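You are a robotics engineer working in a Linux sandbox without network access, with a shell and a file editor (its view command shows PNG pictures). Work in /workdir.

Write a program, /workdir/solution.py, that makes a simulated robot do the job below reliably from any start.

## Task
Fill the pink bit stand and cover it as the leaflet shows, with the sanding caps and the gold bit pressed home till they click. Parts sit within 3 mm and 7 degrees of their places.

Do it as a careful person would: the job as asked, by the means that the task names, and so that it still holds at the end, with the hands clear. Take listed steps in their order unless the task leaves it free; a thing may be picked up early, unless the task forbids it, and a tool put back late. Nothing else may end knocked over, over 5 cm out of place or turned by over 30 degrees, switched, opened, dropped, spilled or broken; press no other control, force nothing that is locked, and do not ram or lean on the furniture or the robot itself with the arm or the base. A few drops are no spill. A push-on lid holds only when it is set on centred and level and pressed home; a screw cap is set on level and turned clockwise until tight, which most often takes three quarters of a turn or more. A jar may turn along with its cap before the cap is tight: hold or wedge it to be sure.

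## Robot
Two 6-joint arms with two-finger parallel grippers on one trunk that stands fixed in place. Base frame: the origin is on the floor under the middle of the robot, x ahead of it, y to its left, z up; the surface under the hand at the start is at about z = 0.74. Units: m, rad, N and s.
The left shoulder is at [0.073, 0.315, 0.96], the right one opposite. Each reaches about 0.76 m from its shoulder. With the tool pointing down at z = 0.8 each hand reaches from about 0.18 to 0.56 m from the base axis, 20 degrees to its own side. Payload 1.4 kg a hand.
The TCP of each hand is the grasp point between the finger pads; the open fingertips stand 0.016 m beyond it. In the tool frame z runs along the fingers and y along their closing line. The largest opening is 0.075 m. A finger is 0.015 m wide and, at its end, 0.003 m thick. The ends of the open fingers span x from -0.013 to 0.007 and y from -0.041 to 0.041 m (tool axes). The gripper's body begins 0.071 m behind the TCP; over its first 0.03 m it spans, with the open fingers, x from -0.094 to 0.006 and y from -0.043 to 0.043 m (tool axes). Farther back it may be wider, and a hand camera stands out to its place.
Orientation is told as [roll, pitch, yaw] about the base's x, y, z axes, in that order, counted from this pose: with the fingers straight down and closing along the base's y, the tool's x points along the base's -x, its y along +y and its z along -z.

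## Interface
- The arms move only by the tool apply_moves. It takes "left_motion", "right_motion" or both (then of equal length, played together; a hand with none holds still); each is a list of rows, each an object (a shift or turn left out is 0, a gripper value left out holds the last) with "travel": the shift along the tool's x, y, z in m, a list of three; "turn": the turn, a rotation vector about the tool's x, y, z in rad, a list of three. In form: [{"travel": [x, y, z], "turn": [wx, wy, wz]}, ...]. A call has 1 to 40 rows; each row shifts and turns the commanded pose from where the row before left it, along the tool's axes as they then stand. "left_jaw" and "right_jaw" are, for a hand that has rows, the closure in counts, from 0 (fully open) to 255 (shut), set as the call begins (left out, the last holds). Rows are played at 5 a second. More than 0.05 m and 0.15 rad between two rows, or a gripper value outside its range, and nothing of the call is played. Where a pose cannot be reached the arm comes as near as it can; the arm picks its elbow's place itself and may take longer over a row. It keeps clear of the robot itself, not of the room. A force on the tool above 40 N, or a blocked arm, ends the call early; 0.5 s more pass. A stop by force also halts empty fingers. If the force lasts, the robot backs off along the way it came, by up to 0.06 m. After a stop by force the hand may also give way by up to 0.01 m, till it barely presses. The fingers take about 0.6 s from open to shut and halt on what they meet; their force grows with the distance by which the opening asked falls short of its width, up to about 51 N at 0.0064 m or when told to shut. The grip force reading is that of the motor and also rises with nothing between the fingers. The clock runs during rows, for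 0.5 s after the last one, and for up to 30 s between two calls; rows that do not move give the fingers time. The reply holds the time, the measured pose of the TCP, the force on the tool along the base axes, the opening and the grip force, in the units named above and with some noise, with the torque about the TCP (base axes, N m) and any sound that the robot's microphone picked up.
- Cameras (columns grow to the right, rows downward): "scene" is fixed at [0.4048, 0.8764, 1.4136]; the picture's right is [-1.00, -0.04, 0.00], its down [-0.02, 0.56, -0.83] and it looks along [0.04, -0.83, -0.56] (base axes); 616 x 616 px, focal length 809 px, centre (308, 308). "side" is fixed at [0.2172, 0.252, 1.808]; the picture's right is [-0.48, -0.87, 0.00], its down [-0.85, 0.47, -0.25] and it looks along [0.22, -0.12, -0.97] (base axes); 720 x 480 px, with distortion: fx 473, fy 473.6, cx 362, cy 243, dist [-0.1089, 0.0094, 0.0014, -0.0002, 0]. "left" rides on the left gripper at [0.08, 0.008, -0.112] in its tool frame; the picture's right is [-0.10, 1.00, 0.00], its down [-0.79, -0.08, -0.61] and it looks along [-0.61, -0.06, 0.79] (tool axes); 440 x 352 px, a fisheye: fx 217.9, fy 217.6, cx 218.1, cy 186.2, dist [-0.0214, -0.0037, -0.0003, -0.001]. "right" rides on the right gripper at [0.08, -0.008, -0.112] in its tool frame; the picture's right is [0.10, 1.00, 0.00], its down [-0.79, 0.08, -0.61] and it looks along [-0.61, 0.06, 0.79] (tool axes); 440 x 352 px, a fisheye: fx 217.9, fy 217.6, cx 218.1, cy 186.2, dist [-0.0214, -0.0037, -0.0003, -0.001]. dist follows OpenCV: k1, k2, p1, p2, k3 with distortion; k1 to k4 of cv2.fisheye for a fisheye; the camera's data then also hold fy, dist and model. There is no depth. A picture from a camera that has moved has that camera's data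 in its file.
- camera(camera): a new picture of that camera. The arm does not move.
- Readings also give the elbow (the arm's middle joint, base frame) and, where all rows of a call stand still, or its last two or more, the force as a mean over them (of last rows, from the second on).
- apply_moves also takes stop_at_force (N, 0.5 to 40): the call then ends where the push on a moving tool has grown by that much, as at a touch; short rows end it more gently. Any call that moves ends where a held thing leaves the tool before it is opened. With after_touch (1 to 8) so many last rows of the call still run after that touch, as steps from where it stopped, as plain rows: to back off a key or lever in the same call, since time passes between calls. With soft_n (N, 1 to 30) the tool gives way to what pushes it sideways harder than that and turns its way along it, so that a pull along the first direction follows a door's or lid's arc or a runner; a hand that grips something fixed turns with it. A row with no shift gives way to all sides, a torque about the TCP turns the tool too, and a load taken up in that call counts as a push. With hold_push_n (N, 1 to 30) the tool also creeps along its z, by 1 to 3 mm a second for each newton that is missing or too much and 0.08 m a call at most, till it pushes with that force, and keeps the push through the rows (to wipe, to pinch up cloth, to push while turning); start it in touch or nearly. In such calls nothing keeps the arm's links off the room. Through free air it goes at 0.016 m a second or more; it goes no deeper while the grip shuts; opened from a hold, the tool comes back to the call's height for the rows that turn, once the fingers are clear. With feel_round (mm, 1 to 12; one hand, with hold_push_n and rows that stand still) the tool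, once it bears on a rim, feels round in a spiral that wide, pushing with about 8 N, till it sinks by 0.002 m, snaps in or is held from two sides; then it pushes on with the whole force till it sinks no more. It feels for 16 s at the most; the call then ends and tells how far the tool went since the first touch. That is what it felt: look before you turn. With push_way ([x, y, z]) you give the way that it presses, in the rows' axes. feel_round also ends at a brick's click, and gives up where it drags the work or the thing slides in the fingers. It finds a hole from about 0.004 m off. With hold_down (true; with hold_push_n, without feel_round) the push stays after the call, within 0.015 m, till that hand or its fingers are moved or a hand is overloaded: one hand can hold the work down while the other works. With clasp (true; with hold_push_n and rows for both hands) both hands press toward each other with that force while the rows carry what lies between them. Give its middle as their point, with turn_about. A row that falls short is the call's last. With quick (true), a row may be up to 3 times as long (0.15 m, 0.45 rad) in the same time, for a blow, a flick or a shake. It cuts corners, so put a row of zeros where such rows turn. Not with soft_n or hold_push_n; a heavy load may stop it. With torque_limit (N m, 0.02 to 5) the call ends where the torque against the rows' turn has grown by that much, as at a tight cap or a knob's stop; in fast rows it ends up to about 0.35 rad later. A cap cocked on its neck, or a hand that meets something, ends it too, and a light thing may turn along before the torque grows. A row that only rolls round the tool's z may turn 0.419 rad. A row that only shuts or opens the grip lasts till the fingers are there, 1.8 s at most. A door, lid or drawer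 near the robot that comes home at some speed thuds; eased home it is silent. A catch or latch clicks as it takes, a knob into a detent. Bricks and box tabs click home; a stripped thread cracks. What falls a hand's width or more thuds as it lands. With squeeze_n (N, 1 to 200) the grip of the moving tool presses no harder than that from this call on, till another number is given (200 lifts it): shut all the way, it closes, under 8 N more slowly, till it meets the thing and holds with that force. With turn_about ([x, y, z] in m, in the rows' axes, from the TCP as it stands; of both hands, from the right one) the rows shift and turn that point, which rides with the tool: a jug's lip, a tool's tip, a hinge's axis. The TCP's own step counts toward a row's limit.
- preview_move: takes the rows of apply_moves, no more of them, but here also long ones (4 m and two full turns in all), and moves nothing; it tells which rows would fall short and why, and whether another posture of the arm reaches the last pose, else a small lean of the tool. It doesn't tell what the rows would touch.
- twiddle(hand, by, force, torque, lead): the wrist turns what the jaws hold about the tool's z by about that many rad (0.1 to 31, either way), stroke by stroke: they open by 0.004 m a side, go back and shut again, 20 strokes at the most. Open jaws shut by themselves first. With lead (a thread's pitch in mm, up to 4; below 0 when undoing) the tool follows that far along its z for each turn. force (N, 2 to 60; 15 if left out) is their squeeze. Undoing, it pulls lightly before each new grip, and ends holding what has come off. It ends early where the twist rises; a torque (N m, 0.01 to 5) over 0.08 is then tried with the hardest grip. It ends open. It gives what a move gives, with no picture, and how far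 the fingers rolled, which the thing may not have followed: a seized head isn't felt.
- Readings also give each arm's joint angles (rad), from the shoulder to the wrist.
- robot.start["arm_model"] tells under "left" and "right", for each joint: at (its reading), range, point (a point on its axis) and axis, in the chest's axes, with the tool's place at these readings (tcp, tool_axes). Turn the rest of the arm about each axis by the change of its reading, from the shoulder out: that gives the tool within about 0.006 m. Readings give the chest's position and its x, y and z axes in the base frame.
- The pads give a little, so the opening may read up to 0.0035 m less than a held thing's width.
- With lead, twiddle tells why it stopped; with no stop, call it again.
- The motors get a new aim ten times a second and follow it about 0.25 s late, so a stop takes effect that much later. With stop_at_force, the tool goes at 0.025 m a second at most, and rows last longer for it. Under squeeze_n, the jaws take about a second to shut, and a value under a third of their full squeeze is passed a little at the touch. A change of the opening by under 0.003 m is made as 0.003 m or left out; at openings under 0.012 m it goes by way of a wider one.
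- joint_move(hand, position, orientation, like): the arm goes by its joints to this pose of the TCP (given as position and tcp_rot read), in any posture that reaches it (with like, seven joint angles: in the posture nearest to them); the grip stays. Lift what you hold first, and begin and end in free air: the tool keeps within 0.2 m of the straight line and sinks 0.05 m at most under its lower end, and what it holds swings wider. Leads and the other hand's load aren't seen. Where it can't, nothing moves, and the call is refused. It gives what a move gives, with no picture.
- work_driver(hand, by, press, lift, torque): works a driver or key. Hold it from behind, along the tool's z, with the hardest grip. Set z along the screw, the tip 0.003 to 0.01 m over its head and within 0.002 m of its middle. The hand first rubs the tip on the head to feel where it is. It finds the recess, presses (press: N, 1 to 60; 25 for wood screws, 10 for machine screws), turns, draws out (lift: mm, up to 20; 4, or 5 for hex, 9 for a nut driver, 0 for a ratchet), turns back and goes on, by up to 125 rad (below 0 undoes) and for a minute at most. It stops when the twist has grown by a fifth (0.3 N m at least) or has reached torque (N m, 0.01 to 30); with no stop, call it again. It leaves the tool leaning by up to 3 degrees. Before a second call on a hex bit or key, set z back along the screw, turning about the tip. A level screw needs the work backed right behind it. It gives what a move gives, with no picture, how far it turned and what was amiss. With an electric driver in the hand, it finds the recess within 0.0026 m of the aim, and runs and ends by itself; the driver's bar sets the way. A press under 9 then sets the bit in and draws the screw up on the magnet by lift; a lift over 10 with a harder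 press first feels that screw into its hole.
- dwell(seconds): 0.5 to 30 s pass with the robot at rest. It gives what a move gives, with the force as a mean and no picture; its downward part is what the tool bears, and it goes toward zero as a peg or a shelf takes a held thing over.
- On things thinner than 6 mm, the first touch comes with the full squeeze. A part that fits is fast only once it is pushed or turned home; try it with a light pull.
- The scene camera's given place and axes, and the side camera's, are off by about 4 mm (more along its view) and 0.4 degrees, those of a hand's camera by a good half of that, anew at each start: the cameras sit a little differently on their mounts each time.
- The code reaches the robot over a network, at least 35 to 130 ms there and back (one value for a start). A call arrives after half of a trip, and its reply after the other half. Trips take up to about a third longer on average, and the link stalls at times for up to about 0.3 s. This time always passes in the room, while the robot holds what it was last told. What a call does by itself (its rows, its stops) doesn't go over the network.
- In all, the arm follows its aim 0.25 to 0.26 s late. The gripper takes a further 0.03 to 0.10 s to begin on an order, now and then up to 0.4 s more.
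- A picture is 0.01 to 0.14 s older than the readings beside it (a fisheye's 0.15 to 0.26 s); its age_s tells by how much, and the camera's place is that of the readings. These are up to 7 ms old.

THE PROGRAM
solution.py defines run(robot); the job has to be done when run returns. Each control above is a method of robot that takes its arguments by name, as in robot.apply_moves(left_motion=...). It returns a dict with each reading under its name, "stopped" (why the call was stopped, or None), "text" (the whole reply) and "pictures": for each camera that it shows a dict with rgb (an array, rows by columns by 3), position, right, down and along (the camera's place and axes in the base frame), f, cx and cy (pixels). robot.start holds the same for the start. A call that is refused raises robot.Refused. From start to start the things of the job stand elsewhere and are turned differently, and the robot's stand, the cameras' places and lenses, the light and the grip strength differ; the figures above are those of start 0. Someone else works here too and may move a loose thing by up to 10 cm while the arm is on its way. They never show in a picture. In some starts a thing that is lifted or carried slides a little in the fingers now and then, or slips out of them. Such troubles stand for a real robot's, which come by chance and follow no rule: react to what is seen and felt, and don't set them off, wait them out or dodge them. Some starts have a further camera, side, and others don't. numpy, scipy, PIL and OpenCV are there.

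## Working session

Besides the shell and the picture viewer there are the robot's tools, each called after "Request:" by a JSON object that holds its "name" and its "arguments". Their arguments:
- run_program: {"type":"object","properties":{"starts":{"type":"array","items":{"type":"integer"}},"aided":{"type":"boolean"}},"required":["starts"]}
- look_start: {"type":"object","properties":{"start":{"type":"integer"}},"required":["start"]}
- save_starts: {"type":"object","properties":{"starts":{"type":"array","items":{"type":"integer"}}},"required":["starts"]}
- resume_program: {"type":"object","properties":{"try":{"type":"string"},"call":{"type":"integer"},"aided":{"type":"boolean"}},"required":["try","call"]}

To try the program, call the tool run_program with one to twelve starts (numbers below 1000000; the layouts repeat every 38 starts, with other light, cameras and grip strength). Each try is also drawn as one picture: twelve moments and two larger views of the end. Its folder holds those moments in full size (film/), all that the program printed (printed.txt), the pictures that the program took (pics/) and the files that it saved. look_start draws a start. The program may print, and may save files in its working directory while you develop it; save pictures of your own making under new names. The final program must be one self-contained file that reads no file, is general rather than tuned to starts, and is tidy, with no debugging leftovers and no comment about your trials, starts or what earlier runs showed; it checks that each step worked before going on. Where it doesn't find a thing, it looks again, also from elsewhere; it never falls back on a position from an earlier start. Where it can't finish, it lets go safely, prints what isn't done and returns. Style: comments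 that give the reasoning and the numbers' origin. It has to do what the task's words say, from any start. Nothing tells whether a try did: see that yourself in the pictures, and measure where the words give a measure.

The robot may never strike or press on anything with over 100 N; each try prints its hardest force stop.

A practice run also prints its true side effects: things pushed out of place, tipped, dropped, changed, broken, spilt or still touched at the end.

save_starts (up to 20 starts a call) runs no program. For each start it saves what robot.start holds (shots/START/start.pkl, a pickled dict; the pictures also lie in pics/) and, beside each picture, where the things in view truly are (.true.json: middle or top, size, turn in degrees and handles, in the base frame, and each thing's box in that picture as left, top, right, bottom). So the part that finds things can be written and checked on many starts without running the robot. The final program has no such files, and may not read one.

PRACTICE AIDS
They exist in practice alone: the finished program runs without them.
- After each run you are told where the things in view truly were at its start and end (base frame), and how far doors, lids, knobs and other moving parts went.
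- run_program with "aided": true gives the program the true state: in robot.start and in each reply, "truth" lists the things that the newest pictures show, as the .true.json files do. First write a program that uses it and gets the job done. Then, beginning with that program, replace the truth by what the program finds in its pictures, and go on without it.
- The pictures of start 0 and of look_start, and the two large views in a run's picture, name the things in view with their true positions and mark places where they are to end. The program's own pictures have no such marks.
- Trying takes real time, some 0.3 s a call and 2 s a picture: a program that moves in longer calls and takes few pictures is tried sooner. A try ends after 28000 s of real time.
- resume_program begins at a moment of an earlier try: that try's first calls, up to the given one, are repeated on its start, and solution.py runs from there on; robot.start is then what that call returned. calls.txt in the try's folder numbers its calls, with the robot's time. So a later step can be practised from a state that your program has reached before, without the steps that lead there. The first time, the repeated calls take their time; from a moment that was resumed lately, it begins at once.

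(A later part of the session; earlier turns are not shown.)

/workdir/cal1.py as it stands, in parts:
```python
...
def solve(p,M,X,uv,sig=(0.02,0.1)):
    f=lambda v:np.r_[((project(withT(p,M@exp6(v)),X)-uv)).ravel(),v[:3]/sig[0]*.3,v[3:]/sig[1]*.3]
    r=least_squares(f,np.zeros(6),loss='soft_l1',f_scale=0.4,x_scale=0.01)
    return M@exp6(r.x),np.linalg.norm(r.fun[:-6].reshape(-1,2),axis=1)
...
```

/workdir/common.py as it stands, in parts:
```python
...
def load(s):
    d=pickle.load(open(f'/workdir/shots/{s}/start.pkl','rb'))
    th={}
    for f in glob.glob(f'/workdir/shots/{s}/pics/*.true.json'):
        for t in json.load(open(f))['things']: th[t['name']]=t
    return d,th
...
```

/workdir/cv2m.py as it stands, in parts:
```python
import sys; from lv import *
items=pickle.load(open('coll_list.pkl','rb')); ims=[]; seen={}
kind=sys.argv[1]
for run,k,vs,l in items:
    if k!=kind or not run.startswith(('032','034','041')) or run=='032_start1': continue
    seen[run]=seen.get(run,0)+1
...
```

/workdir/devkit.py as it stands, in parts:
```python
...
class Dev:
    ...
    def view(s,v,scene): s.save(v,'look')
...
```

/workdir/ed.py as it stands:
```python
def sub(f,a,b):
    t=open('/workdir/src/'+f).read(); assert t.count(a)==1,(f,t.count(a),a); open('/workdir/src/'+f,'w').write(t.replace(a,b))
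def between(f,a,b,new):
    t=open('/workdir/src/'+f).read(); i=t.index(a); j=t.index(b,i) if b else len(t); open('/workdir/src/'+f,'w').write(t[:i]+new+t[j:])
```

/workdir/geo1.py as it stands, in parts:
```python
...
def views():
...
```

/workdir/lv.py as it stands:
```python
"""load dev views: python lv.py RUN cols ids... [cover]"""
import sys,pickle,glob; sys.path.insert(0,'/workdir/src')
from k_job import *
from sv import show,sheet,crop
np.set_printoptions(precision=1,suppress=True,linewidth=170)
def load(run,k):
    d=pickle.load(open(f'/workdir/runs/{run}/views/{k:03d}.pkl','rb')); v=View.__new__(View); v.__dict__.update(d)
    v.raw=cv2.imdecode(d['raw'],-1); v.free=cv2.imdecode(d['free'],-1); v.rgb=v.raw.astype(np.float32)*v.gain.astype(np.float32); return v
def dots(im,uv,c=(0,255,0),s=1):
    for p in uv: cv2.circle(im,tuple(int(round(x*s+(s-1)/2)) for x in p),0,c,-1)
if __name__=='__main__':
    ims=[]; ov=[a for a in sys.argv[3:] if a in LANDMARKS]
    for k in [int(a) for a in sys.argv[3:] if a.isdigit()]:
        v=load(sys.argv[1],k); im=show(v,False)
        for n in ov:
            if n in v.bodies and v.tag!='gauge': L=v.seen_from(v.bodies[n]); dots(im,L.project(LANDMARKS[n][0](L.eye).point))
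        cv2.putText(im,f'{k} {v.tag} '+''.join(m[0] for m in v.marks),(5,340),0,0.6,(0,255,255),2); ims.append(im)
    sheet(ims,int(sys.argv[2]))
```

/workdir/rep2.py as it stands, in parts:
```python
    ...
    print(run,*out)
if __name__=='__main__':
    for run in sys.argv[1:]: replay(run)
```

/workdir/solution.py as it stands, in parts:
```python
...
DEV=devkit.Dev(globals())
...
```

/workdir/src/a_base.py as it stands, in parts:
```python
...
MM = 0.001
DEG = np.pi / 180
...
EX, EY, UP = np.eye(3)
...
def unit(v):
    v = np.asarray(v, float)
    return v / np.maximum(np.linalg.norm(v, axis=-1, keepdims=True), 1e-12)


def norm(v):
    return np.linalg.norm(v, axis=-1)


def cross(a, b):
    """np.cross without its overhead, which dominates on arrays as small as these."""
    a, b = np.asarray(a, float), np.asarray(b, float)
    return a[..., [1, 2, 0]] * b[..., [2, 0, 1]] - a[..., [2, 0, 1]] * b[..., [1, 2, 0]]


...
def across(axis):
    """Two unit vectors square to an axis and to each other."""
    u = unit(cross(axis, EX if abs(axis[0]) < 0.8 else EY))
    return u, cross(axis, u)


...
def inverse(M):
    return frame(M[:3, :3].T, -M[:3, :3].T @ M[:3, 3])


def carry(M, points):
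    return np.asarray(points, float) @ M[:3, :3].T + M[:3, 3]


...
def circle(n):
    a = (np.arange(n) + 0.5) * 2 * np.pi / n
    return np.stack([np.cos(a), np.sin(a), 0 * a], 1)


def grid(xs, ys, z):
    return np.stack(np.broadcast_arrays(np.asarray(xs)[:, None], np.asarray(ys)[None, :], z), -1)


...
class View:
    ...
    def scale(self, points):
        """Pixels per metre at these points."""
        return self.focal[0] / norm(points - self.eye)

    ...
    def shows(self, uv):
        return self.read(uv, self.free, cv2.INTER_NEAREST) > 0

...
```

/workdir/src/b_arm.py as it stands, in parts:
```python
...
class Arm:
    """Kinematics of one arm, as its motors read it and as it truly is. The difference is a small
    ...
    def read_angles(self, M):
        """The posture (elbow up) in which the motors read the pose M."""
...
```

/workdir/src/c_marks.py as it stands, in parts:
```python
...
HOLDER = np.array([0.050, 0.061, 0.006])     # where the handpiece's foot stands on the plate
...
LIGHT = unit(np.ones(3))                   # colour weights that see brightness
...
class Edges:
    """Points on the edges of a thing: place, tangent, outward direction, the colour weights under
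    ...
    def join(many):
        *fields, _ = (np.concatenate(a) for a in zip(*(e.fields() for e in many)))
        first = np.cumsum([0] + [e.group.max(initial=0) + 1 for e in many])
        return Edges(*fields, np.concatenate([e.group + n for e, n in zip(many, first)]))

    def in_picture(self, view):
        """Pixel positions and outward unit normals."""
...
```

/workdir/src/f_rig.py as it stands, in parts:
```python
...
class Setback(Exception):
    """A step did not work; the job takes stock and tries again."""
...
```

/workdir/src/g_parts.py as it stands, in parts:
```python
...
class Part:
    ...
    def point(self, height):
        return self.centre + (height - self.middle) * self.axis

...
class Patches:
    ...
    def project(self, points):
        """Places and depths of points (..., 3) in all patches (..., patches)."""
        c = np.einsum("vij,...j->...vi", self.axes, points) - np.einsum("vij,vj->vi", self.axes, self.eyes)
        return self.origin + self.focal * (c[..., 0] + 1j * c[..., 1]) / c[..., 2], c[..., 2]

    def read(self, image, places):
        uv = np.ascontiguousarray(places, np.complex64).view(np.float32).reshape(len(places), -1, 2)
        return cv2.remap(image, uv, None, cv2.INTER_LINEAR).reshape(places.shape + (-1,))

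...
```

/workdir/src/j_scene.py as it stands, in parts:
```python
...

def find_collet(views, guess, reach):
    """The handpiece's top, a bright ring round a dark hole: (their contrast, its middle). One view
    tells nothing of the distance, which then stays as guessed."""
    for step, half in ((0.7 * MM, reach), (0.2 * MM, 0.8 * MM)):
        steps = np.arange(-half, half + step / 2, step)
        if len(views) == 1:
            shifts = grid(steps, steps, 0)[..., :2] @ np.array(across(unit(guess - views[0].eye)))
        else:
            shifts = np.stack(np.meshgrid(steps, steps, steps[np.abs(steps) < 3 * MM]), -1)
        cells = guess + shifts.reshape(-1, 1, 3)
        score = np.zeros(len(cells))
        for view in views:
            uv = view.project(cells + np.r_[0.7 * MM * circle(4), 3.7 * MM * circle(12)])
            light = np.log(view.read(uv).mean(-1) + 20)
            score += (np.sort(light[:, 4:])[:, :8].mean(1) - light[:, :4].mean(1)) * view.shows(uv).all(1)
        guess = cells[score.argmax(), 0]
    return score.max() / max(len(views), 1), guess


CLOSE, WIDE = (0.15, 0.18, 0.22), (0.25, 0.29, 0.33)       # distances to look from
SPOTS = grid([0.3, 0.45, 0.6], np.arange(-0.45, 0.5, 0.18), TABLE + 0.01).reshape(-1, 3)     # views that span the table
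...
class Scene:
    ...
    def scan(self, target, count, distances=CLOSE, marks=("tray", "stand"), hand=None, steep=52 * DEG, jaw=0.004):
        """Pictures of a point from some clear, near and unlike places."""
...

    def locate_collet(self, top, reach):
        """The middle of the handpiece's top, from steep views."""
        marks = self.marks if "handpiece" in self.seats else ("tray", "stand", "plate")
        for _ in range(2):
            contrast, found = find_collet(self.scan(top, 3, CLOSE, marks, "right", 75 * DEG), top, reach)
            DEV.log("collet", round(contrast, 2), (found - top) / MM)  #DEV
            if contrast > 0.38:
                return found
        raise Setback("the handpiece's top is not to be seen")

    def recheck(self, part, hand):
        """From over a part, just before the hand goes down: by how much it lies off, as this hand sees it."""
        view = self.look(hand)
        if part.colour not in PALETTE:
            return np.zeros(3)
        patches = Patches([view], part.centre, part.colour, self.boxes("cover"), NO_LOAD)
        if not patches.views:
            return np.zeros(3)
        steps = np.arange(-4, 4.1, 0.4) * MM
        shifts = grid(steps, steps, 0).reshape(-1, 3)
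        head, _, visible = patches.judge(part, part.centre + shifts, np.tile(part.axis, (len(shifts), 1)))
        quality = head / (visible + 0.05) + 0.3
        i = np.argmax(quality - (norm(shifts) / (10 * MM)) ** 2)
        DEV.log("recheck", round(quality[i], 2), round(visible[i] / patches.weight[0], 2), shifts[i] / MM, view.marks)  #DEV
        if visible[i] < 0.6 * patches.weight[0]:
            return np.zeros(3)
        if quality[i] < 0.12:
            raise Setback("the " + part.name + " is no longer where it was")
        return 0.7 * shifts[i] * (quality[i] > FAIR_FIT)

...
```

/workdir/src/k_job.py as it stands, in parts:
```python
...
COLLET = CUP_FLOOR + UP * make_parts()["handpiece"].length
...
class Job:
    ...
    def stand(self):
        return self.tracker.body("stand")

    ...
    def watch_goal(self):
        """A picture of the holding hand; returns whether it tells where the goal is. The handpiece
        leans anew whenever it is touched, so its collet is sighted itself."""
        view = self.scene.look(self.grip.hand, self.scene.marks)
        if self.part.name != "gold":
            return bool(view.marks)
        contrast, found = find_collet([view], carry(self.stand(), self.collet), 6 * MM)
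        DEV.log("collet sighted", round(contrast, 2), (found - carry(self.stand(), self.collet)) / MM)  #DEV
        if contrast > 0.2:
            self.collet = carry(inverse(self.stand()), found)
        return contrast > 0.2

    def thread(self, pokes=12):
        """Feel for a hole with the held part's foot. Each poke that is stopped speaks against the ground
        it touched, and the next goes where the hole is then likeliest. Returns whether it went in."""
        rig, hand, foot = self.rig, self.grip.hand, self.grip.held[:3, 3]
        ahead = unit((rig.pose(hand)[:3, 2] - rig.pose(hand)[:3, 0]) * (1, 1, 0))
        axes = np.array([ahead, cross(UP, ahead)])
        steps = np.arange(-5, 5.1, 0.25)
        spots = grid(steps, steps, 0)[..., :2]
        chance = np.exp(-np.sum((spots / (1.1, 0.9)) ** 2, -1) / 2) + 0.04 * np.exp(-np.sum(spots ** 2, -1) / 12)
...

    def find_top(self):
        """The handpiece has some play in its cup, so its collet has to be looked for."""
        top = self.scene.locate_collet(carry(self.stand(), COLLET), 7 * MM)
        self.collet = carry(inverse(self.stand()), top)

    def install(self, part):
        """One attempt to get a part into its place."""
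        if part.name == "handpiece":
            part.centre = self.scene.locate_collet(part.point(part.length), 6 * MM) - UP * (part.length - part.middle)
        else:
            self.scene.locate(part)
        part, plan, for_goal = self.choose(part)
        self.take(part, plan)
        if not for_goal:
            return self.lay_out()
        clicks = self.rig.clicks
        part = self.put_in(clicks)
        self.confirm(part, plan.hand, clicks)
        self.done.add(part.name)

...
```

View /workdir/view/b.png

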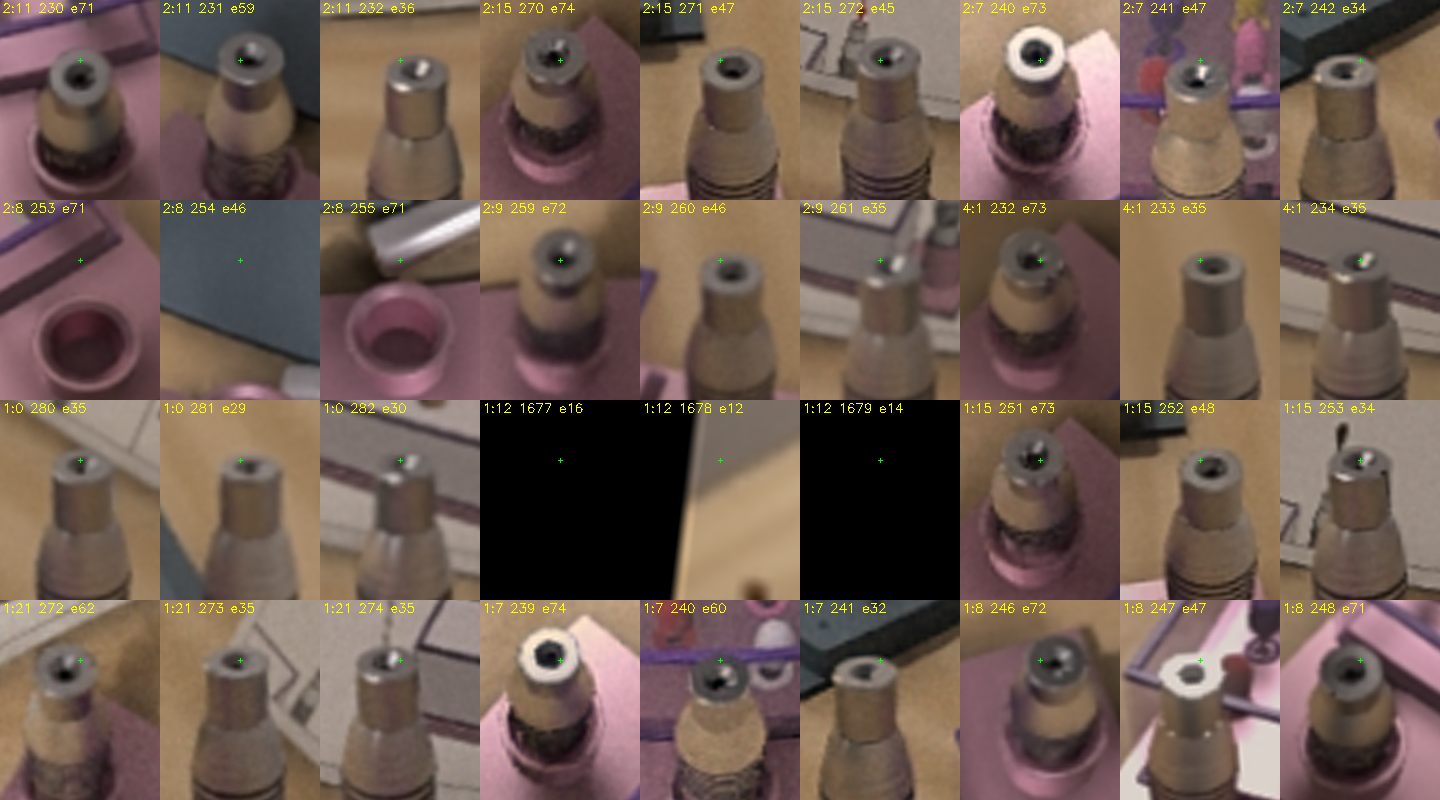

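View /workdir/view/a.png

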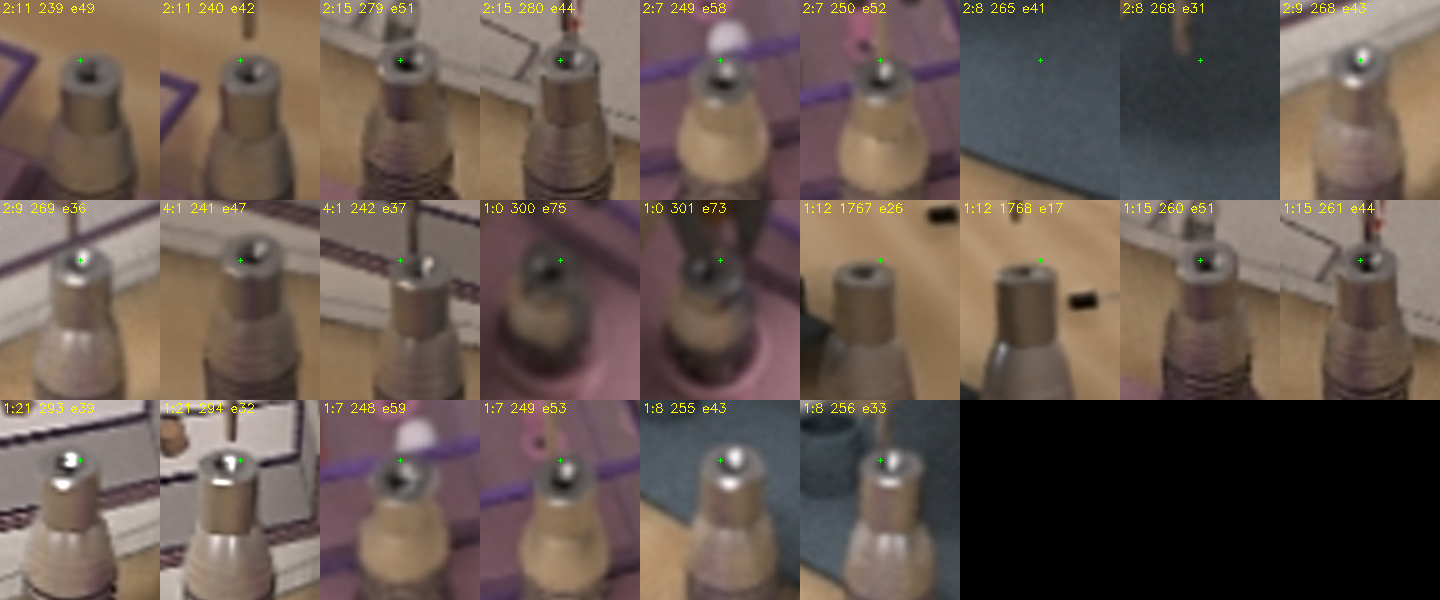

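```bash
cd /workdir; cat > cv3.py <<'E'
import sys; from lv import *
R,RI,L=5.6*MM,2.8*MM,13*MM
def nose_scores(view,guess,shifts,R=R,RI=RI,L=L,wr=1.0):
    out=unit((view.eye-guess)*(1,1,0)); side=cross(UP,out); c=circle(16); front=c[c@out>0.3]
    es=[Edges(R*c,cross(UP,c),c,LIGHT),Edges(RI*c[::2],cross(UP,c[::2]),c[::2],LIGHT),Edges(R*front-UP*L,cross(UP,front),front,LIGHT)]
    es+=[Edges(s*R*side-np.linspace(2*MM,L-MM,6)[:,None]*UP,UP,s*side,LIGHT) for s in (-1,1)]
    e=Edges.join(es); e.point=e.point+guess
    uv,n=e.in_picture(view); moved=(view.project(guess+shifts)-view.project(guess[None]))[:,None]
    soft=cv2.GaussianBlur(np.log(view.rgb+20),(0,0),0.7)
    def slope(d): return norm(view.read(uv+moved+0.8*d,soft)-view.read(uv+moved-0.8*d,soft))
    a,b=slope(n),slope(n[:,::-1]*(1,-1))
    edge=((a-b)/(a+b+0.08)*view.shows(uv+moved)).mean(1)
    face=view.read(view.project(guess+(R+RI)/2*circle(12))+moved,soft)
    rough=norm(face-np.median(face,1,keepdims=True)); rough=np.minimum(rough,0.3).mean(1)
    return edge-wr*rough
def one(view,guess,reach=8*MM,**k):
    st=np.arange(-reach,reach,0.3*MM); ax=np.array(across(unit(guess-view.eye)))
    g=grid(st,st,0)[...,:2].reshape(-1,2); s=nose_scores(view,guess,g@ax,**k); i=s.argmax()
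    second=s[norm(g-g[i])>2.5*MM].max()
    return s[i],second,guess+g[i]@ax
def items():
    seen={}
    for run,k,vs,l in pickle.load(open('coll_list.pkl','rb')):
        if not run.startswith(('032','034','041')) or run=='032_start1': continue
        seen[run,k]=seen.get((run,k),0)+1
        if seen[run,k]>(2 if k=='scan' else 10 if run=='041_start21' else 2): continue
        for n in vs:
            v=load(run,n)
            if k=='scan' and seen[run,k]==1: top=carry(v.bodies['plate'],HOLDER+UP*0.106)
            else: top=carry(v.bodies['stand'],COLLET)
            if v.shows(v.project(top[None]))[0]: yield run,n,v,top
def tile(v,top,found,text):
    uv=v.project(np.array([top,top-UP*0.02])); c=uv[0]; d=unit(uv[1]-uv[0]); s=v.scale(top)*MM; ex=np.array([d[1],-d[0]])
    g=np.stack(np.meshgrid(np.arange(-12,18,0.25),np.arange(-14,14,0.25),indexing='ij'),-1)
    im=np.clip(v.read(c+s*(g[...,:1]*d+g[...,1:]*ex),v.rgb,cv2.INTER_CUBIC),0,255).astype(np.uint8)[...,::-1].copy()
    for p in v.project(np.r_[found+R*circle(10),found[None]]):
        q=(p-c)/s; cv2.circle(im,(int(round((q@ex+14)*4)),int(round((q@d+12)*4))),1,(0,255,0),-1)
    cv2.putText(im,text,(2,11),0,0.38,(0,255,255),1); return im
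if __name__=='__main__':
    ims=[]; I=list(items())
    for run,n,v,top in I:
        s,s2,f=one(v,top); ims.append(tile(v,top,f,f'{run[9:]} {s:.2f} {s2:.2f}'))
    while len(ims)%13: ims.append(0*ims[0])
    cv2.imwrite('view/a.png',np.vstack([np.hstack(ims[i:i+13]) for i in range(0,len(ims),13)]))
    for key,vals in (('R',np.array([5,5.3,5.6,5.9])*MM),('RI',np.array([2.2,2.5,2.8,3.1])*MM),('L',np.array([11,12,13,14])*MM)):
        print(key,[(round(x/MM,1),round(np.mean([one(v,one(v,top)[2],1.5*MM*2,**{key:x})[0] for _,_,v,top in I[::3]]),3)) for x in vals])
E
OMP_NUM_THREADS=1 python cv3.py
```

```text
R [(np.float64(5.0), np.float32(0.231)), (np.float64(5.3), np.float32(0.268)), (np.float64(5.6), np.float32(0.299)), (np.float64(5.9), np.float32(0.31))]
RI [(np.float64(2.2), np.float32(0.272)), (np.float64(2.5), np.float32(0.286)), (np.float64(2.8), np.float32(0.299)), (np.float64(3.1), np.float32(0.309))]
L [(np.float64(11.0), np.float32(0.253)), (np.float64(12.0), np.float32(0.27)), (np.float64(13.0), np.float32(0.299)), (np.float64(14.0), np.float32(0.323))]
```

View /workdir/view/a.png

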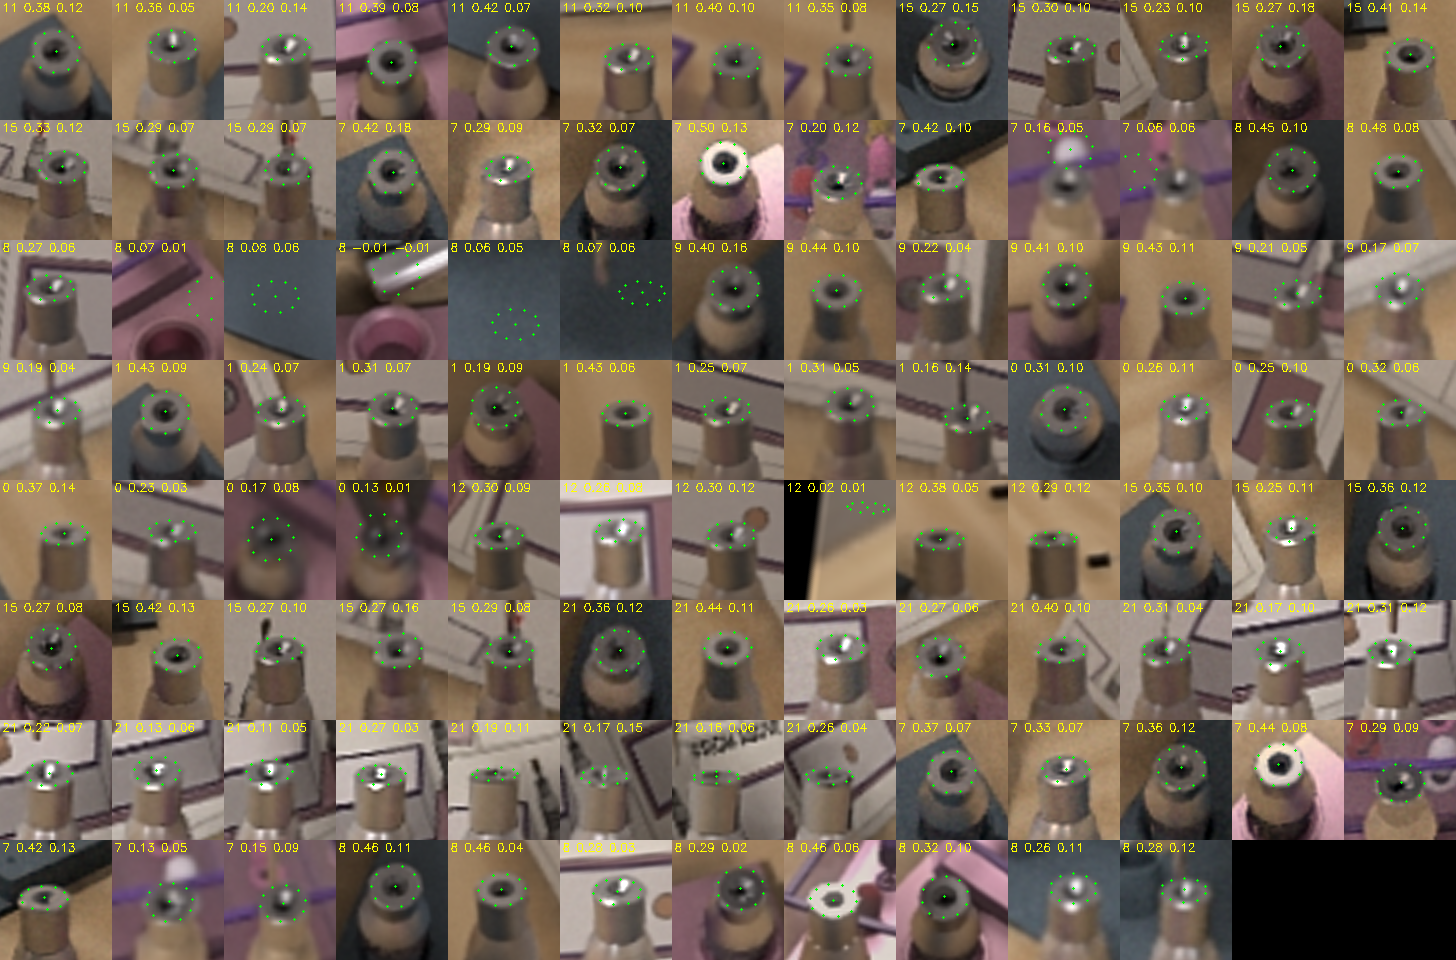

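```bash
cd /workdir; cat > cv4.py <<'E'
import sys; from cv3 import *
import cv3
def nose_scores(view,guess,shifts,R=5.8*MM,RI=3.1*MM,L=14*MM,wr=1.0,wc=0.0,cone=1,R1=6.5*MM,R2=9*MM,L2=26*MM,blur=0.7,soft0=0.08):
    out=unit((view.eye-guess)*(1,1,0)); side=cross(UP,out); c=circle(16); front=c[c@out>0.3]
    es=[Edges(R*c,cross(UP,c),c,LIGHT),Edges(RI*c[::2],cross(UP,c[::2]),c[::2],LIGHT),Edges(R*front-UP*L,cross(UP,front),front,LIGHT)]
    es+=[Edges(s*R*side-np.linspace(2*MM,L-MM,6)[:,None]*UP,UP,s*side,LIGHT) for s in (-1,1)]
    t=np.linspace(0.1,1,5)[:,None]
    if cone: es+=[Edges(s*(R1+t*(R2-R1))*side-(L+t*(L2-L))*UP,unit(s*(R2-R1)*side-(L2-L)*UP),s*side,LIGHT) for s in (-1,1)]
    e=Edges.join(es); e.point=e.point+guess
    uv,n=e.in_picture(view); moved=(view.project(guess+shifts)-view.project(guess[None]))[:,None]
    soft=cv2.GaussianBlur(np.log(view.rgb+20),(0,0),blur)
    def slope(d): return norm(view.read(uv+moved+0.8*d,soft)-view.read(uv+moved-0.8*d,soft))
    a,b=slope(n),slope(n[:,::-1]*(1,-1))
    edge=((a-b)/(a+b+soft0)*view.shows(uv+moved)).mean(1)
    face=view.read(view.project(guess+(R+RI)/2*circle(12))+moved,soft)
    rough=norm(face-np.median(face,1,keepdims=True)); rough=np.minimum(rough,0.3).mean(1)
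    chroma=np.minimum(norm(face-face.mean(-1,keepdims=True)-np.array([0.03,-0.015,-0.015])),0.2).mean(1)
    return edge-wr*rough-wc*chroma
I=list(items()); ref=[]
for run,n,v,top in I:
    s,s2,f=one(v,top,5*MM if run=='032_start7' and n>245 else 8*MM); ref.append(f if s>0.1 or run=='032_start7' else None)
def ev(**k):
    m=[];pk=[];neg=[];err=[]
    for (run,n,v,top),f in zip(I,ref):
        st=np.arange(-8*MM,8*MM,0.45*MM); ax=np.array(across(unit(top-v.eye))); g=grid(st,st,0)[...,:2].reshape(-1,2)
        s=nose_scores(v,top,g@ax,**k)
        if f is None: neg.append(s.max()); continue
        near=norm(top+g@ax-f)<2.5*MM
        pk.append(s[near].max()); m.append(s[near].max()-s[~near].max())
    print({a:round(b/MM,1) if b<0.05 and a[0] in 'RL' else b for a,b in k.items()},'peak',np.percentile(pk,(3,15,50)).round(2).tolist(),'margin',np.percentile(m,(0,3,15,50)).round(2).tolist(),'neg',round(float(max(neg)),2),flush=True)
if __name__=='__main__':
  for k in eval(sys.argv[1]): ev(**k)
E
OMP_NUM_THREADS=1 python cv4.py "[dict(cone=0),dict(),dict(wr=0.5),dict(wr=0.5,wc=1),dict(wr=0.5,wc=2),dict(wr=0,wc=1.5),dict(L=15*MM),dict(R=6*MM),dict(RI=3.4*MM),dict(R1=7*MM),dict(R2=9.6*MM),dict(R2=8.4*MM),dict(soft0=0.04),dict(soft0=0.15),dict(blur=0.4)]" 2>&1 | sed 's/0000[0-9]*//g; s/9999[0-9]*//g'
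```

```text
{'cone': 0} peak [0.14, 0.22, 0.34] margin [0.05, 0.08, 0.14, 0.25] neg 0.07
{} peak [0.15, 0.23, 0.33] margin [0.04, 0.09, 0.15, 0.26] neg 0.04
{'wr': 0.5} peak [0.18, 0.26, 0.35] margin [0.04, 0.07, 0.13, 0.22] neg 0.06
{'wr': 0.5, 'wc': 1} peak [0.11, 0.23, 0.31] margin [-0.02, 0.08, 0.15, 0.26] neg 0.04
{'wr': 0.5, 'wc': 2} peak [0.05, 0.18, 0.27] margin [-0.08, 0.08, 0.17, 0.28] neg 0.02
{'wr': 0, 'wc': 1.5} peak [0.12, 0.25, 0.32] margin [-0.04, 0.05, 0.12, 0.22] neg 0.13
{'L': 15.0} peak [0.14, 0.21, 0.32] margin [0.04, 0.07, 0.15, 0.25] neg 0.05
{'R': 6.0} peak [0.13, 0.22, 0.32] margin [0.0, 0.08, 0.15, 0.26] neg 0.04
{'RI': 3.4} peak [0.14, 0.23, 0.33] margin [0.02, 0.08, 0.15, 0.26] neg 0.04
{'R1': 7.0} peak [0.15, 0.23, 0.33] margin [0.03, 0.09, 0.16, 0.26] neg 0.05
{'R2': 9.6} peak [0.13, 0.23, 0.33] margin [0.02, 0.09, 0.15, 0.27] neg 0.04
{'R2': 8.4} peak [0.14, 0.22, 0.31] margin [0.04, 0.08, 0.15, 0.24] neg 0.05
{'soft0': 0.04} peak [0.18, 0.26, 0.37] margin [0.04, 0.1, 0.15, 0.28] neg 0.08
{'soft0': 0.15} peak [0.11, 0.18, 0.27] margin [0.03, 0.07, 0.15, 0.23] neg 0.02
{'blur': 0.4} peak [0.15, 0.24, 0.35] margin [-0.01, 0.09, 0.16, 0.28] neg 0.04
```

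```bash
cd /workdir; cat ed.py | head -20; python - <<'E'
from ed import *
between('j_scene.py','def find_collet(','CLOSE, WIDE =','''def nose_edges(top, eye):
    """The handpiece's nose: its rim and its hole, the foot and the sides of its neck, and the cone below."""
    toward, ring = unit((eye - top) * (1, 1, 0)), circle(16)
    rings = ((5.8, 0, ring), (3.1, 0, ring[::2]), (5.8, 14, ring[ring @ toward > 0.3]))
    edges = [Edges(top + (r * c - depth * UP) * MM, cross(UP, c), c, LIGHT) for r, depth, c in rings]
    for side in (cross(UP, toward), cross(toward, UP)):
        for a, b in ((5.8 * side - 2 * UP, 5.8 * side - 13 * UP), (7 * side - 15 * UP, 9 * side - 26 * UP)):
            edges.append(Edges(top + np.linspace(a, b, 6) * MM, unit(b - a), side, LIGHT))
    return Edges.join(edges)


def nose_scores(view, top, shifts):
    """How well the nose shows when shifted: 0.15 to 0.45 where it is, and under 0.1 elsewhere. The steel
    mirrors the room, so an edge counts whichever side is darker; the top face is of one even grey."""
    image = cv2.GaussianBlur(np.log(view.rgb + 20), (0, 0), 0.7)
    moved = (view.project(top + shifts) - view.project(top[None]))[:, None]
    uv, normal = nose_edges(top, view.eye).in_picture(view)
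    over, along = (norm(view.read(uv + moved + 0.8 * way, image) - view.read(uv + moved - 0.8 * way, image))
                   for way in (normal, normal[:, ::-1] * (1, -1)))
    face = view.read(view.project(top + 4.5 * MM * circle(12)) + moved, image)
    uneven = np.minimum(norm(face - np.median(face, 1, keepdims=True)), 0.3).mean(1)
    return np.mean((over - along) / (over + along + 0.08) * view.shows(uv + moved), 1) - uneven


def find_collet(views, guess, reach):
    """The middle of the handpiece's top, or None. Its height is known twice as well as the rest, which
    settles what a single view leaves open."""
    if not views:
        return None
    axes = np.array(across(unit(guess - views[0].eye)))
    axes = np.linalg.solve(axes * (4, 4, 1) @ axes.T, axes * (4, 4, 1))
    found = guess
    for step, half in ((0.6 * MM, reach), (0.2 * MM, 0.8 * MM)):
        steps = np.arange(-half, half + step / 2, step)
        heights = steps[np.abs(steps) < 3 * MM] if len(views) > 1 else 0
        shifts = np.stack(np.meshgrid(steps, steps, heights), -1).reshape(-1, 3)
        shifts = shifts if len(views) > 1 else shifts[:, :2] @ axes
        scores = np.mean([nose_scores(view, found, shifts) for view in views], 0)
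        found = found + shifts[np.argmax(scores - ((found + shifts - guess) / (0.04, 0.04, 0.02)) ** 2 @ np.ones(3))]
    DEV.log("collet", len(views), round(scores.max(), 2), (found - guess) / MM)  #DEV
    return found if scores.max() > 0.11 else None


''')
between('j_scene.py','    def locate_collet(','    def recheck(','''    def locate_collet(self, top, hand="right"):
        marks = self.marks if "handpiece" in self.seats else ("tray", "stand", "plate")
        for _ in range(2):
            found = find_collet(self.scan(top, 3, CLOSE, marks, hand, 45 * DEG), top, 9 * MM)
            if found is not None:
                return found
        raise Setback("the handpiece's top is not to be seen")

''')
between('k_job.py','        contrast, found = find_collet([view]','    def thread(','''        found = find_collet([view], carry(self.stand(), self.collet), 6 * MM)
        if found is not None:
            self.collet = carry(inverse(self.stand()), found)
        return found is not None

''')
between('k_job.py','    def find_top(','    def install(','''    def find_top(self, hand="right"):
        """The handpiece has some play in its cup, so its collet has to be looked for."""
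        top = self.scene.locate_collet(carry(self.stand(), COLLET), hand)
        self.collet = carry(inverse(self.stand()), top)

''')
sub('k_job.py','self.scene.locate_collet(part.point(part.length), 6 * MM)','self.scene.locate_collet(part.point(part.length))')
E
cat > cv5.py <<'E'
import sys; from lv import *
import j_scene,time
class D:
    def log(s,*a): print('    ',*a,end='')
j_scene.DEV=D()
seen={}
for run,k,vs,l in pickle.load(open('coll_list.pkl','rb')):
    if not run.startswith(('032','034','041')) or run=='032_start1': continue
    seen[run,k]=seen.get((run,k),0)+1
    if seen[run,k]>(2 if k=='scan' else 12 if run=='041_start21' else 2): continue
    V=[load(run,n) for n in vs]; v=V[-1]
    top=carry(v.bodies['plate'],HOLDER+UP*0.106) if k=='scan' and seen[run,k]==1 else carry(v.bodies['stand'],COLLET)
    if k=='hold' and last is not None: top=carry(v.bodies['stand'],last)
    print(run,k,end=''); t=time.time(); f=find_collet(V,top,9*MM if k=='scan' else 6*MM); print('   old:',l,round(time.time()-t,1))
    last=None if f is None else carry(inverse(v.bodies['stand']),f)
E
OMP_NUM_THREADS=1 python cv5.py
```

```text
def sub(f,a,b):
    t=open('/workdir/src/'+f).read(); assert t.count(a)==1,(f,t.count(a),a); open('/workdir/src/'+f,'w').write(t.replace(a,b))
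def between(f,a,b,new):
    t=open('/workdir/src/'+f).read(); i=t.index(a); j=t.index(b,i) if b else len(t); open('/workdir/src/'+f,'w').write(t[:i]+new+t[j:])
032_start11 scan     collet 3 0.32 [-0.4 -1.   1. ]   old: collet 0.64 [-0.4 -0.2 -0.4] 0.3
032_start11 scan     collet 3 0.37 [-1.  -3.  -1.6]   old: collet 0.75 [-0.2 -2.  -1.5] 0.3
032_start11 hold     collet 1 0.41 [-0.2  0.  -0. ]   old: collet sighted 0.62 [-0.1  0.  -0.1] 0.0
032_start11 hold     collet 1 0.43 [0.  0.2 0. ]   old: collet sighted 0.58 [-0.1  0.2  0. ] 0.0
032_start15 scan     collet 3 0.28 [-0.8 -1.8  0.8]   old: collet 0.55 [-0.9 -0.4 -0.8] 0.3
032_start15 scan     collet 3 0.34 [ 2.6 -0.4 -2. ]   old: collet 0.89 [ 2.2 -0.2 -0.9] 0.3
032_start15 hold     collet 1 0.3 [-0.9 -0.1 -0.2]   old: collet sighted 0.93 [-0.4  0.4 -0.1] 0.0
032_start15 hold     collet 1 0.33 [ 0.9 -0.1  0.2]   old: collet sighted 0.55 [0.5 0.  0.4] 0.0
032_start7 scan     collet 3 0.32 [-0.8 -0.4  0.8]   old: collet 0.77 [-0.2 -0.6 -1.5] 0.3
032_start7 scan     collet 3 0.38 [-2.2  1.6 -2.4]   old: collet 1.02 [-1.8  2.  -1.8] 0.3
032_start7 hold     collet 1 0.11 [-0.2 -0.2  0. ]   old: collet sighted 0.6 [-0.7  0.1 -0.3] 0.0
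032_start7 hold     collet 1 0.13 [ 0.7 -0.2  0.1]   old: collet sighted 0.52 [0.8 0.2 0.3] 0.0
032_start8 scan     collet 3 0.32 [-0.8 -0.4  0. ]   old: collet 0.54 [-0.6  0.8 -1.6] 0.3
032_start8 scan     collet 3 -0.05 [-0.4 -6.2 -0.6]   old: collet 0.2 [ 4.5  1.9 -1.6] 0.3
032_start8 hold     collet 1 0.01 [ 1.5 -2.6  0.9]   old: collet sighted 0.02 [ 1.9 -2.2  3.2] 0.0
032_start8 hold     collet 1 -0.02 [-0.3  3.  -1.2]   old: collet sighted 0.04 [3.8 0.2 2.5] 0.0
032_start9 scan     collet 3 0.27 [-1.  -0.8  0.8]   old: collet 0.45 [-1.1 -0.2 -0.9] 0.3
032_start9 scan     collet 3 0.35 [ 1.6 -1.8 -2.2]   old: collet 0.57 [ 1.7 -0.6 -1.8] 0.3
032_start9 hold     collet 1 0.19 [0.7 0.9 0. ]   old: collet sighted 0.34 [0.3 0.5 0. ] 0.0
032_start9 hold     collet 1 0.24 [-0.1 -0.9  0.1]   old: collet sighted 0.31 [1.2 0.4 1. ] 0.0
034_start1 scan     collet 3 0.32 [-0.6 -0.2  0.2]   old: collet 0.63 [-0.9  0.3 -1.1] 0.3
034_start1 scan     collet 3 0.3 [ 2.8  1.  -2.4]   old: collet 0.52 [ 1.9  1.1 -3.3] 0.3
034_start1 hold     collet 1 0.34 [ 1.3 -2.9  0.2]   old: collet sighted 0.61 [ 1.3 -2.6  0.8] 0.0
034_start1 hold     collet 1 0.17 [-3.1 -2.  -1.1]   old: collet sighted 0.41 [-1.1 -1.  -1.6] 0.0
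041_start0 scan     collet 3 0.22 [-1.2 -1.6  0. ]   old: collet 0.44 [-0.2 -0.2 -1.3] 0.3
041_start0 scan     collet 3 0.29 [ 1.4 -0.2 -1.6]   old: collet 0.42 [ 2.1  1.4 -2.6] 0.3
041_start0 hold     collet 1 0.14 [ 1.2 -1.2 -0. ]   old: collet sighted 0.5 [ 0.9 -1.7  0. ] 0.0
041_start0 hold     collet 1 0.05 [-0.8  0.2  0. ]   old: collet sighted 0.16 [ 3.1  5.1 -1.6] 0.0
041_start12 scan     collet 3 0.23 [-1.8 -1.  -0.2]   old: collet 0.28 [-3.  -0.2 -1.1] 0.3
041_start12 scan     collet 3 0.0 [1.  1.6 1. ]   old: collet 0.41 [-0.4  1.5 -2.3] 0.3
041_start12 hold     collet 1 0.4 [-3.8 -1.6 -1.4]   old: collet sighted 0.53 [-0.7  0.6  0.7] 0.0
041_start12 hold     collet 1 0.35 [ 0.3 -0.3 -0.1]   old: collet sighted 0.38 [0.2 0.1 0.6] 0.0
041_start15 scan     collet 3 0.32 [-0.6 -0.6  0.2]   old: collet 0.69 [-0.2 -0.2 -1.8] 0.3
041_start15 scan     collet 3 0.28 [ 1.8  0.2 -2.6]   old: collet 0.6 [ 2.   0.5 -3.6] 0.3
041_start15 hold     collet 1 0.3 [ 0.6 -0.5  0.1]   old: collet sighted 0.77 [-0.1 -0.3 -0.2] 0.0
041_start15 hold     collet 1 0.33 [-0.2  0.2 -0. ]   old: collet sighted 0.76 [0.3 0.2 0.4] 0.0
041_start21 scan     collet 3 0.39 [-0.4 -0.2  0.8]   old: collet 0.7 [-0.2  1.  -1.3] 0.3
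041_start21 scan     collet 3 0.31 [ 0.8  2.8 -2. ]   old: collet 0.71 [ 0.4  3.5 -2.7] 0.3
041_start21 hold     collet 1 0.28 [ 1.1 -1.3  0.5]   old: collet sighted 0.44 [ 0.1 -1.1  0.8] 0.0
041_start21 hold     collet 1 0.35 [0.2 0.  0.1]   old: collet sighted 0.6 [1.7 1.6 1.1] 0.0
041_start21 hold     collet 1 0.28 [-0.6 -0.1 -0.2]   old: collet sighted 0.59 [ 2.6  6.5 -1.7] 0.0
041_start21 hold     collet 1 0.28 [0.7 0.5 0.1]   old: collet sighted 0.54 [ 4.1 -1.9  5.5] 0.0
041_start21 hold     collet 1 0.19 [-0.1 -0.2  0. ]   old: collet sighted 0.6 [ 3.2  5.7 -0.3] 0.0
041_start21 hold     collet 1 0.3 [-0.2  0.4 -0.2]   old: collet sighted 0.52 [-2.9  2.2 -7.4] 0.0
041_start21 hold     collet 1 0.26 [-0.2  0.3 -0.3]   old: collet sighted 0.62 [-5.1 -5.8 -4.5] 0.0
041_start21 hold     collet 1 0.23 [ 0.5 -0.7  0.5]   old: collet sighted 0.53 [ 1.9  2.1 -0.7] 0.0
041_start21 hold     collet 1 0.27 [ 0.1  0.7 -0.4]   old: collet sighted 0.62 [-1.4 -0.2 -2.1] 0.0
041_start21 hold     collet 1 0.34 [ 0.3 -0.4  0.3]   old: collet sighted 0.25 [ 3.3  4.6 -4.5] 0.0
041_start21 hold     collet 1 0.26 [-0.1  0.4 -0.5]   old: collet sighted 0.44 [-0.1 -1.7  4.4] 0.0
041_start21 hold     collet 1 0.31 [-0.2 -0.5  0.2]   old: collet sighted 0.6 [-3.3 -4.1  2. ] 0.0
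041_start7 scan     collet 3 0.33 [-0.4 -0.4  0.2]   old: collet 0.73 [-0.2 -0.6 -1.8] 0.3
041_start7 scan     collet 3 0.39 [-2.8  1.4 -2.2]   old: collet 1.0 [-2.4  1.9 -3.6] 0.3
041_start7 hold     collet 1 0.18 [0.6 0.2 0. ]   old: collet sighted 0.7 [1.2 1.  0.1] 0.0
041_start7 hold     collet 1 0.21 [ 0.  -0.2  0. ]   old: collet sighted 0.64 [-1.4 -0.5 -0.4] 0.0
041_start8 scan     collet 3 0.43 [-0.6 -0.6  0.4]   old: collet 0.6 [-0.4  0.1 -0.9] 0.3
041_start8 scan     collet 3 0.31 [-0.6 -2.8 -1.4]   old: collet 0.76 [-0.7 -2.3 -3.2] 0.3
041_start8 hold     collet 1 0.29 [-0.2 -0.  -0. ]   old: collet sighted 0.29 [ 0.6  0.8 -0.3] 0.0
041_start8 hold     collet 1 0.3 [ 0.1  0.3 -0. ]   old: collet sighted 0.25 [ 1.1 -0.   1. ] 0.0
```

```bash
cd /workdir; grep -n -m3 "refused" runs/041_start12/log.txt | cut -c1-250; awk '/===== green 3/{f=1} f{print; n++} n>45{exit}' runs/041_start12/log.txt | cut -c1-330; grep -c "left the tool" runs/04*/log.txt runs/032*/log.txt runs/034*/log.txt runs/028*/log.txt
```

```text
221:!!!!! SETBACK a move was refused: row 1 steps farther than a row can; nothing moved
222:!!!!! SETBACK a move was refused: row 1 steps farther than a row can; nothing moved
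223:!!!!! SETBACK a move was refused: row 1 steps farther than a row can; nothing moved
===== green 3 t 568.8
  [v73 look l t call 278]
  [v74 look l st call 280]
  [v75 look l st call 282]
  fit green m0.84 [504, 228, 779] [0.0, 0.0, 1.0] err [-1.7  2.4 -0.9] tilt 3
options [(np.float64(0.02), 'green', True)]
take green left risk 0.02 slant -1 w 12.0 open 23 z [-0.01, -0.0, -1.0] foot [-0.6  0.  38. ] h [27.1]
pin 0.45 [ -7.9  56.  -11.6] [ 0.6  0.6 -0.5]
  [v76 look r t call 286]
   <<< ["right hand out of reach, approached as far as the arm can: row 14 (row 14: the arm would meet the robot's body; short by 0.016 m and 0.017 rad)"]
!!!!! SETBACK the right arm stopped: out of reach
!!!!! SETBACK a move was refused: row 1 steps farther than a row can; nothing moved
!!!!! SETBACK a move was refused: row 1 steps farther than a row can; nothing moved
!!!!! SETBACK a move was refused: row 1 steps farther than a row can; nothing moved
===== green 4 t 606.3
  [v77 look l s call 293]
  [v78 look l s call 295]
  [v79 look l  call 297]
lost green
lost red
lost gold
  [v80 look l  call 300]
  [v81 look l s call 302]
  [v82 look l s call 304]
  [v83 look l s call 306]
  fit green m0.40 [625, 146, 776] [0.1, 0.25, 0.96] err [-1.7  1.  -3.1] tilt 3
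  fit yellow m0.34 [614, 230, 777] [0.0, 0.0, 1.0] err [-1.8  4.6 -3. ] tilt 2
lost pink
  fit white m0.51 [570, 236, 779] [0.0, 0.0, 1.0] err [-1.2  3.6 -0.8] tilt 3
  fit purple m0.39 [634, 202, 778] [0.0, 0.0, 1.0] err [ 0.2  3.1 -4.6] tilt 3
  fit red m0.31 [608, 183, 775] [0.0, 0.0, 1.0] err [ 0.1  2.9 -4.2] tilt 2
  fit medium cap m0.31 [548, 201, 752] [0.0, 0.0, 1.0] err [-2.1  2.9 -2.7] tilt 0
  fit small mandrel m0.39 [519, 213, 744] [-0.49, 0.87, 0.08] err [-133.3  -16.5  -23.3] tilt 3
  fit gold m0.30 [654, 177, 775] [0.0, 0.0, 1.0] 
  [v84 look l  call 308]
  [v85 look l s call 310]
  [v86 look l s call 312]
  fit green m0.55 [623, 147, 779] [0.0, 0.0, 1.0] err [-2.   5.6 -0.9] tilt 3
  fit red m0.37 [608, 184, 776] [0.0, 0.0, 1.0] err [-0.6  3.9 -3.6] tilt 2
  fit gold m0.43 [653, 178, 777] [0.0, 0.0, 1.0] 
options [(np.float64(0.02), 'green', True)]
take green left risk 0.02 slant 30 w 12.0 open 34 z [0.38, -0.32, -0.87] foot [12.5  0.  32. ] h [22.]
  [v87 look l s call 314]
recheck 0.59 1.0 [-0.4  1.2  0. ] ['stand']
miss [-0.4  0.1  0.1] push 1.2
  [v88 down l  call 321]
runs/041_start0/log.txt:2
runs/041_start12/log.txt:18
runs/041_start15/log.txt:0
runs/041_start21/log.txt:0
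runs/041_start7/log.txt:0
runs/041_start8/log.txt:0
runs/032_start1/log.txt:4
runs/032_start11/log.txt:2
runs/032_start15/log.txt:0
runs/032_start7/log.txt:2
runs/032_start8/log.txt:0
runs/032_start9/log.txt:0
runs/034_start1/log.txt:0
runs/028_start1/log.txt:2
runs/028_start8/log.txt:0
```

```bash
cd /workdir; sed -n 284,296p runs/041_start12/calls.txt | cut -c1-400; grep -n "refused" runs/041_start12/log.txt | cut -c1-150 | awk 'NR>3' | head; grep -h "left the tool" -B3 runs/041_start0/log.txt runs/032_start11/log.txt runs/032_start7/log.txt runs/032_start1/log.txt runs/028_start1/log.txt | cut -c1-200; cat > rp.py <<'E'
from lv import *
v=load('041_start12',76); arm=Arm('right'); print(v.poses['right'][:3,3], arm.read_angles(v.poses['right']).round(2).tolist()); print(v.poses['left'][:3,3],Arm('left').read_angles(v.poses['left']).round(2).tolist()); print(v.bodies['tray'][:3,3].tolist())
v=load('041_start12',77);print(v.poses['right'][:3,3].tolist(), arm.read_angles(v.poses['right']).round(2).tolist())
E
python rp.py
```

```text
284 595.6 s apply_moves
285 602.7 s apply_moves
286 602.8 s camera
287 606.3 s apply_moves
288 614.1 s apply_moves
289 617.7 s apply_moves
290 617.9 s camera
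291 622.8 s apply_moves
292 623.0 s camera
293 630.5 s apply_moves
294 630.6 s camera
295 634.0 s apply_moves
296 635.9 s apply_moves
2395:!!!!! SETBACK a move was refused: row 1 steps farther than a row can; nothing moved
2396:!!!!! SETBACK a move was refused: row 1 steps farther than a row can; nothing moved
  [v257 look r cps call 1021]
  cover hover [515.1, -265.8, 746.8] err [-1.3 -1.6  1.3] yaw -0.1 tilt 0.1/0
width 18.8
   << 1029 ['stopped in row 7 (right hand): the held thing left the tool; the commanded pose is now the measured one'] stopped in row 7 (right hand): the held thing left the tool; the commanded pose i
!!!!! SETBACK the right arm stopped: stopped in row 7 (right hand): the held thing left the tool; the commanded pose is now the measured one
--
miss [ 0.2 -0.3 -0.1] push 1.1
  [v21 down l  call 50]
width 10.5 planned 12.0
   << 54 ['heard: thud, thud, thud', 'stopped in row 11 (left hand): the held thing left the tool; the commanded pose is now the measured one'] stopped in row 11 (left hand): the held thing left the t
!!!!! SETBACK the left arm stopped: stopped in row 11 (left hand): the held thing left the tool; the commanded pose is now the measured one
--
miss [ 0.1 -0.1  0. ] push 1.6
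  [v285 down l  call 1182]
width 5.3 planned 6.6
   << 1184 ['stopped in row 3 (left hand): the held thing left the tool; the commanded pose is now the measured one'] stopped in row 3 (left hand): the held thing left the tool; the commanded pose is 
!!!!! SETBACK the left arm stopped: stopped in row 3 (left hand): the held thing left the tool; the commanded pose is now the measured one
--
  [v22 gauge r  call 58]
  gauge blue 0.9 foot shift [ 0.8  0.  -0.1] swing 0
goal risk 0.0 slant 30
   << 60 ['heard: thud, thud', 'stopped in row 7 (left hand): the held thing left the tool; the commanded pose is now the measured one'] stopped in row 7 (left hand): the held thing left the tool; the
again: the left arm stopped: stopped in row 7 (left hand): the held thing left the tool; the commanded pose is now the measured one
--
miss [-0.3  0.5  0. ] push 1.7
  [v113 down l  call 417]
width 6.2 planned 6.6
   << 421 ['heard: thud, thud', 'stopped in row 13 (left hand): the held thing left the tool; the commanded pose is now the measured one'] stopped in row 13 (left hand): the held thing left the tool; 
!!!!! SETBACK the left arm stopped: stopped in row 13 (left hand): the held thing left the tool; the commanded pose is now the measured one
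--
  [v476 look l t call 1498]
  [v477 look l t call 1500]
  [v478 look l t call 1502]
   << 1503 ['heard: thud', 'stopped in row 13 (left hand): the held thing left the tool; the commanded pose is now the measured one'] stopped in row 13 (left hand): the held thing left the tool; the c
!!!!! SETBACK the left arm stopped: stopped in row 13 (left hand): the held thing left the tool; the commanded pose is now the measured one
[0.3 0.3 1. ] [1.31, 1.04, -0.54, -0.24, -0.51, -1.53]
[0.3 0.5 1. ] [0.64, -0.19, 0.5, 0.94, -0.14, 0.44]
[0.5338273208353612, 0.2924301500291657, 0.7395946971746974]
[0.26994287123728317, -0.42713733756313244, 1.0265621298500123] [-0.48, -0.25, 0.29, 1.18, -0.01, -0.31]
```

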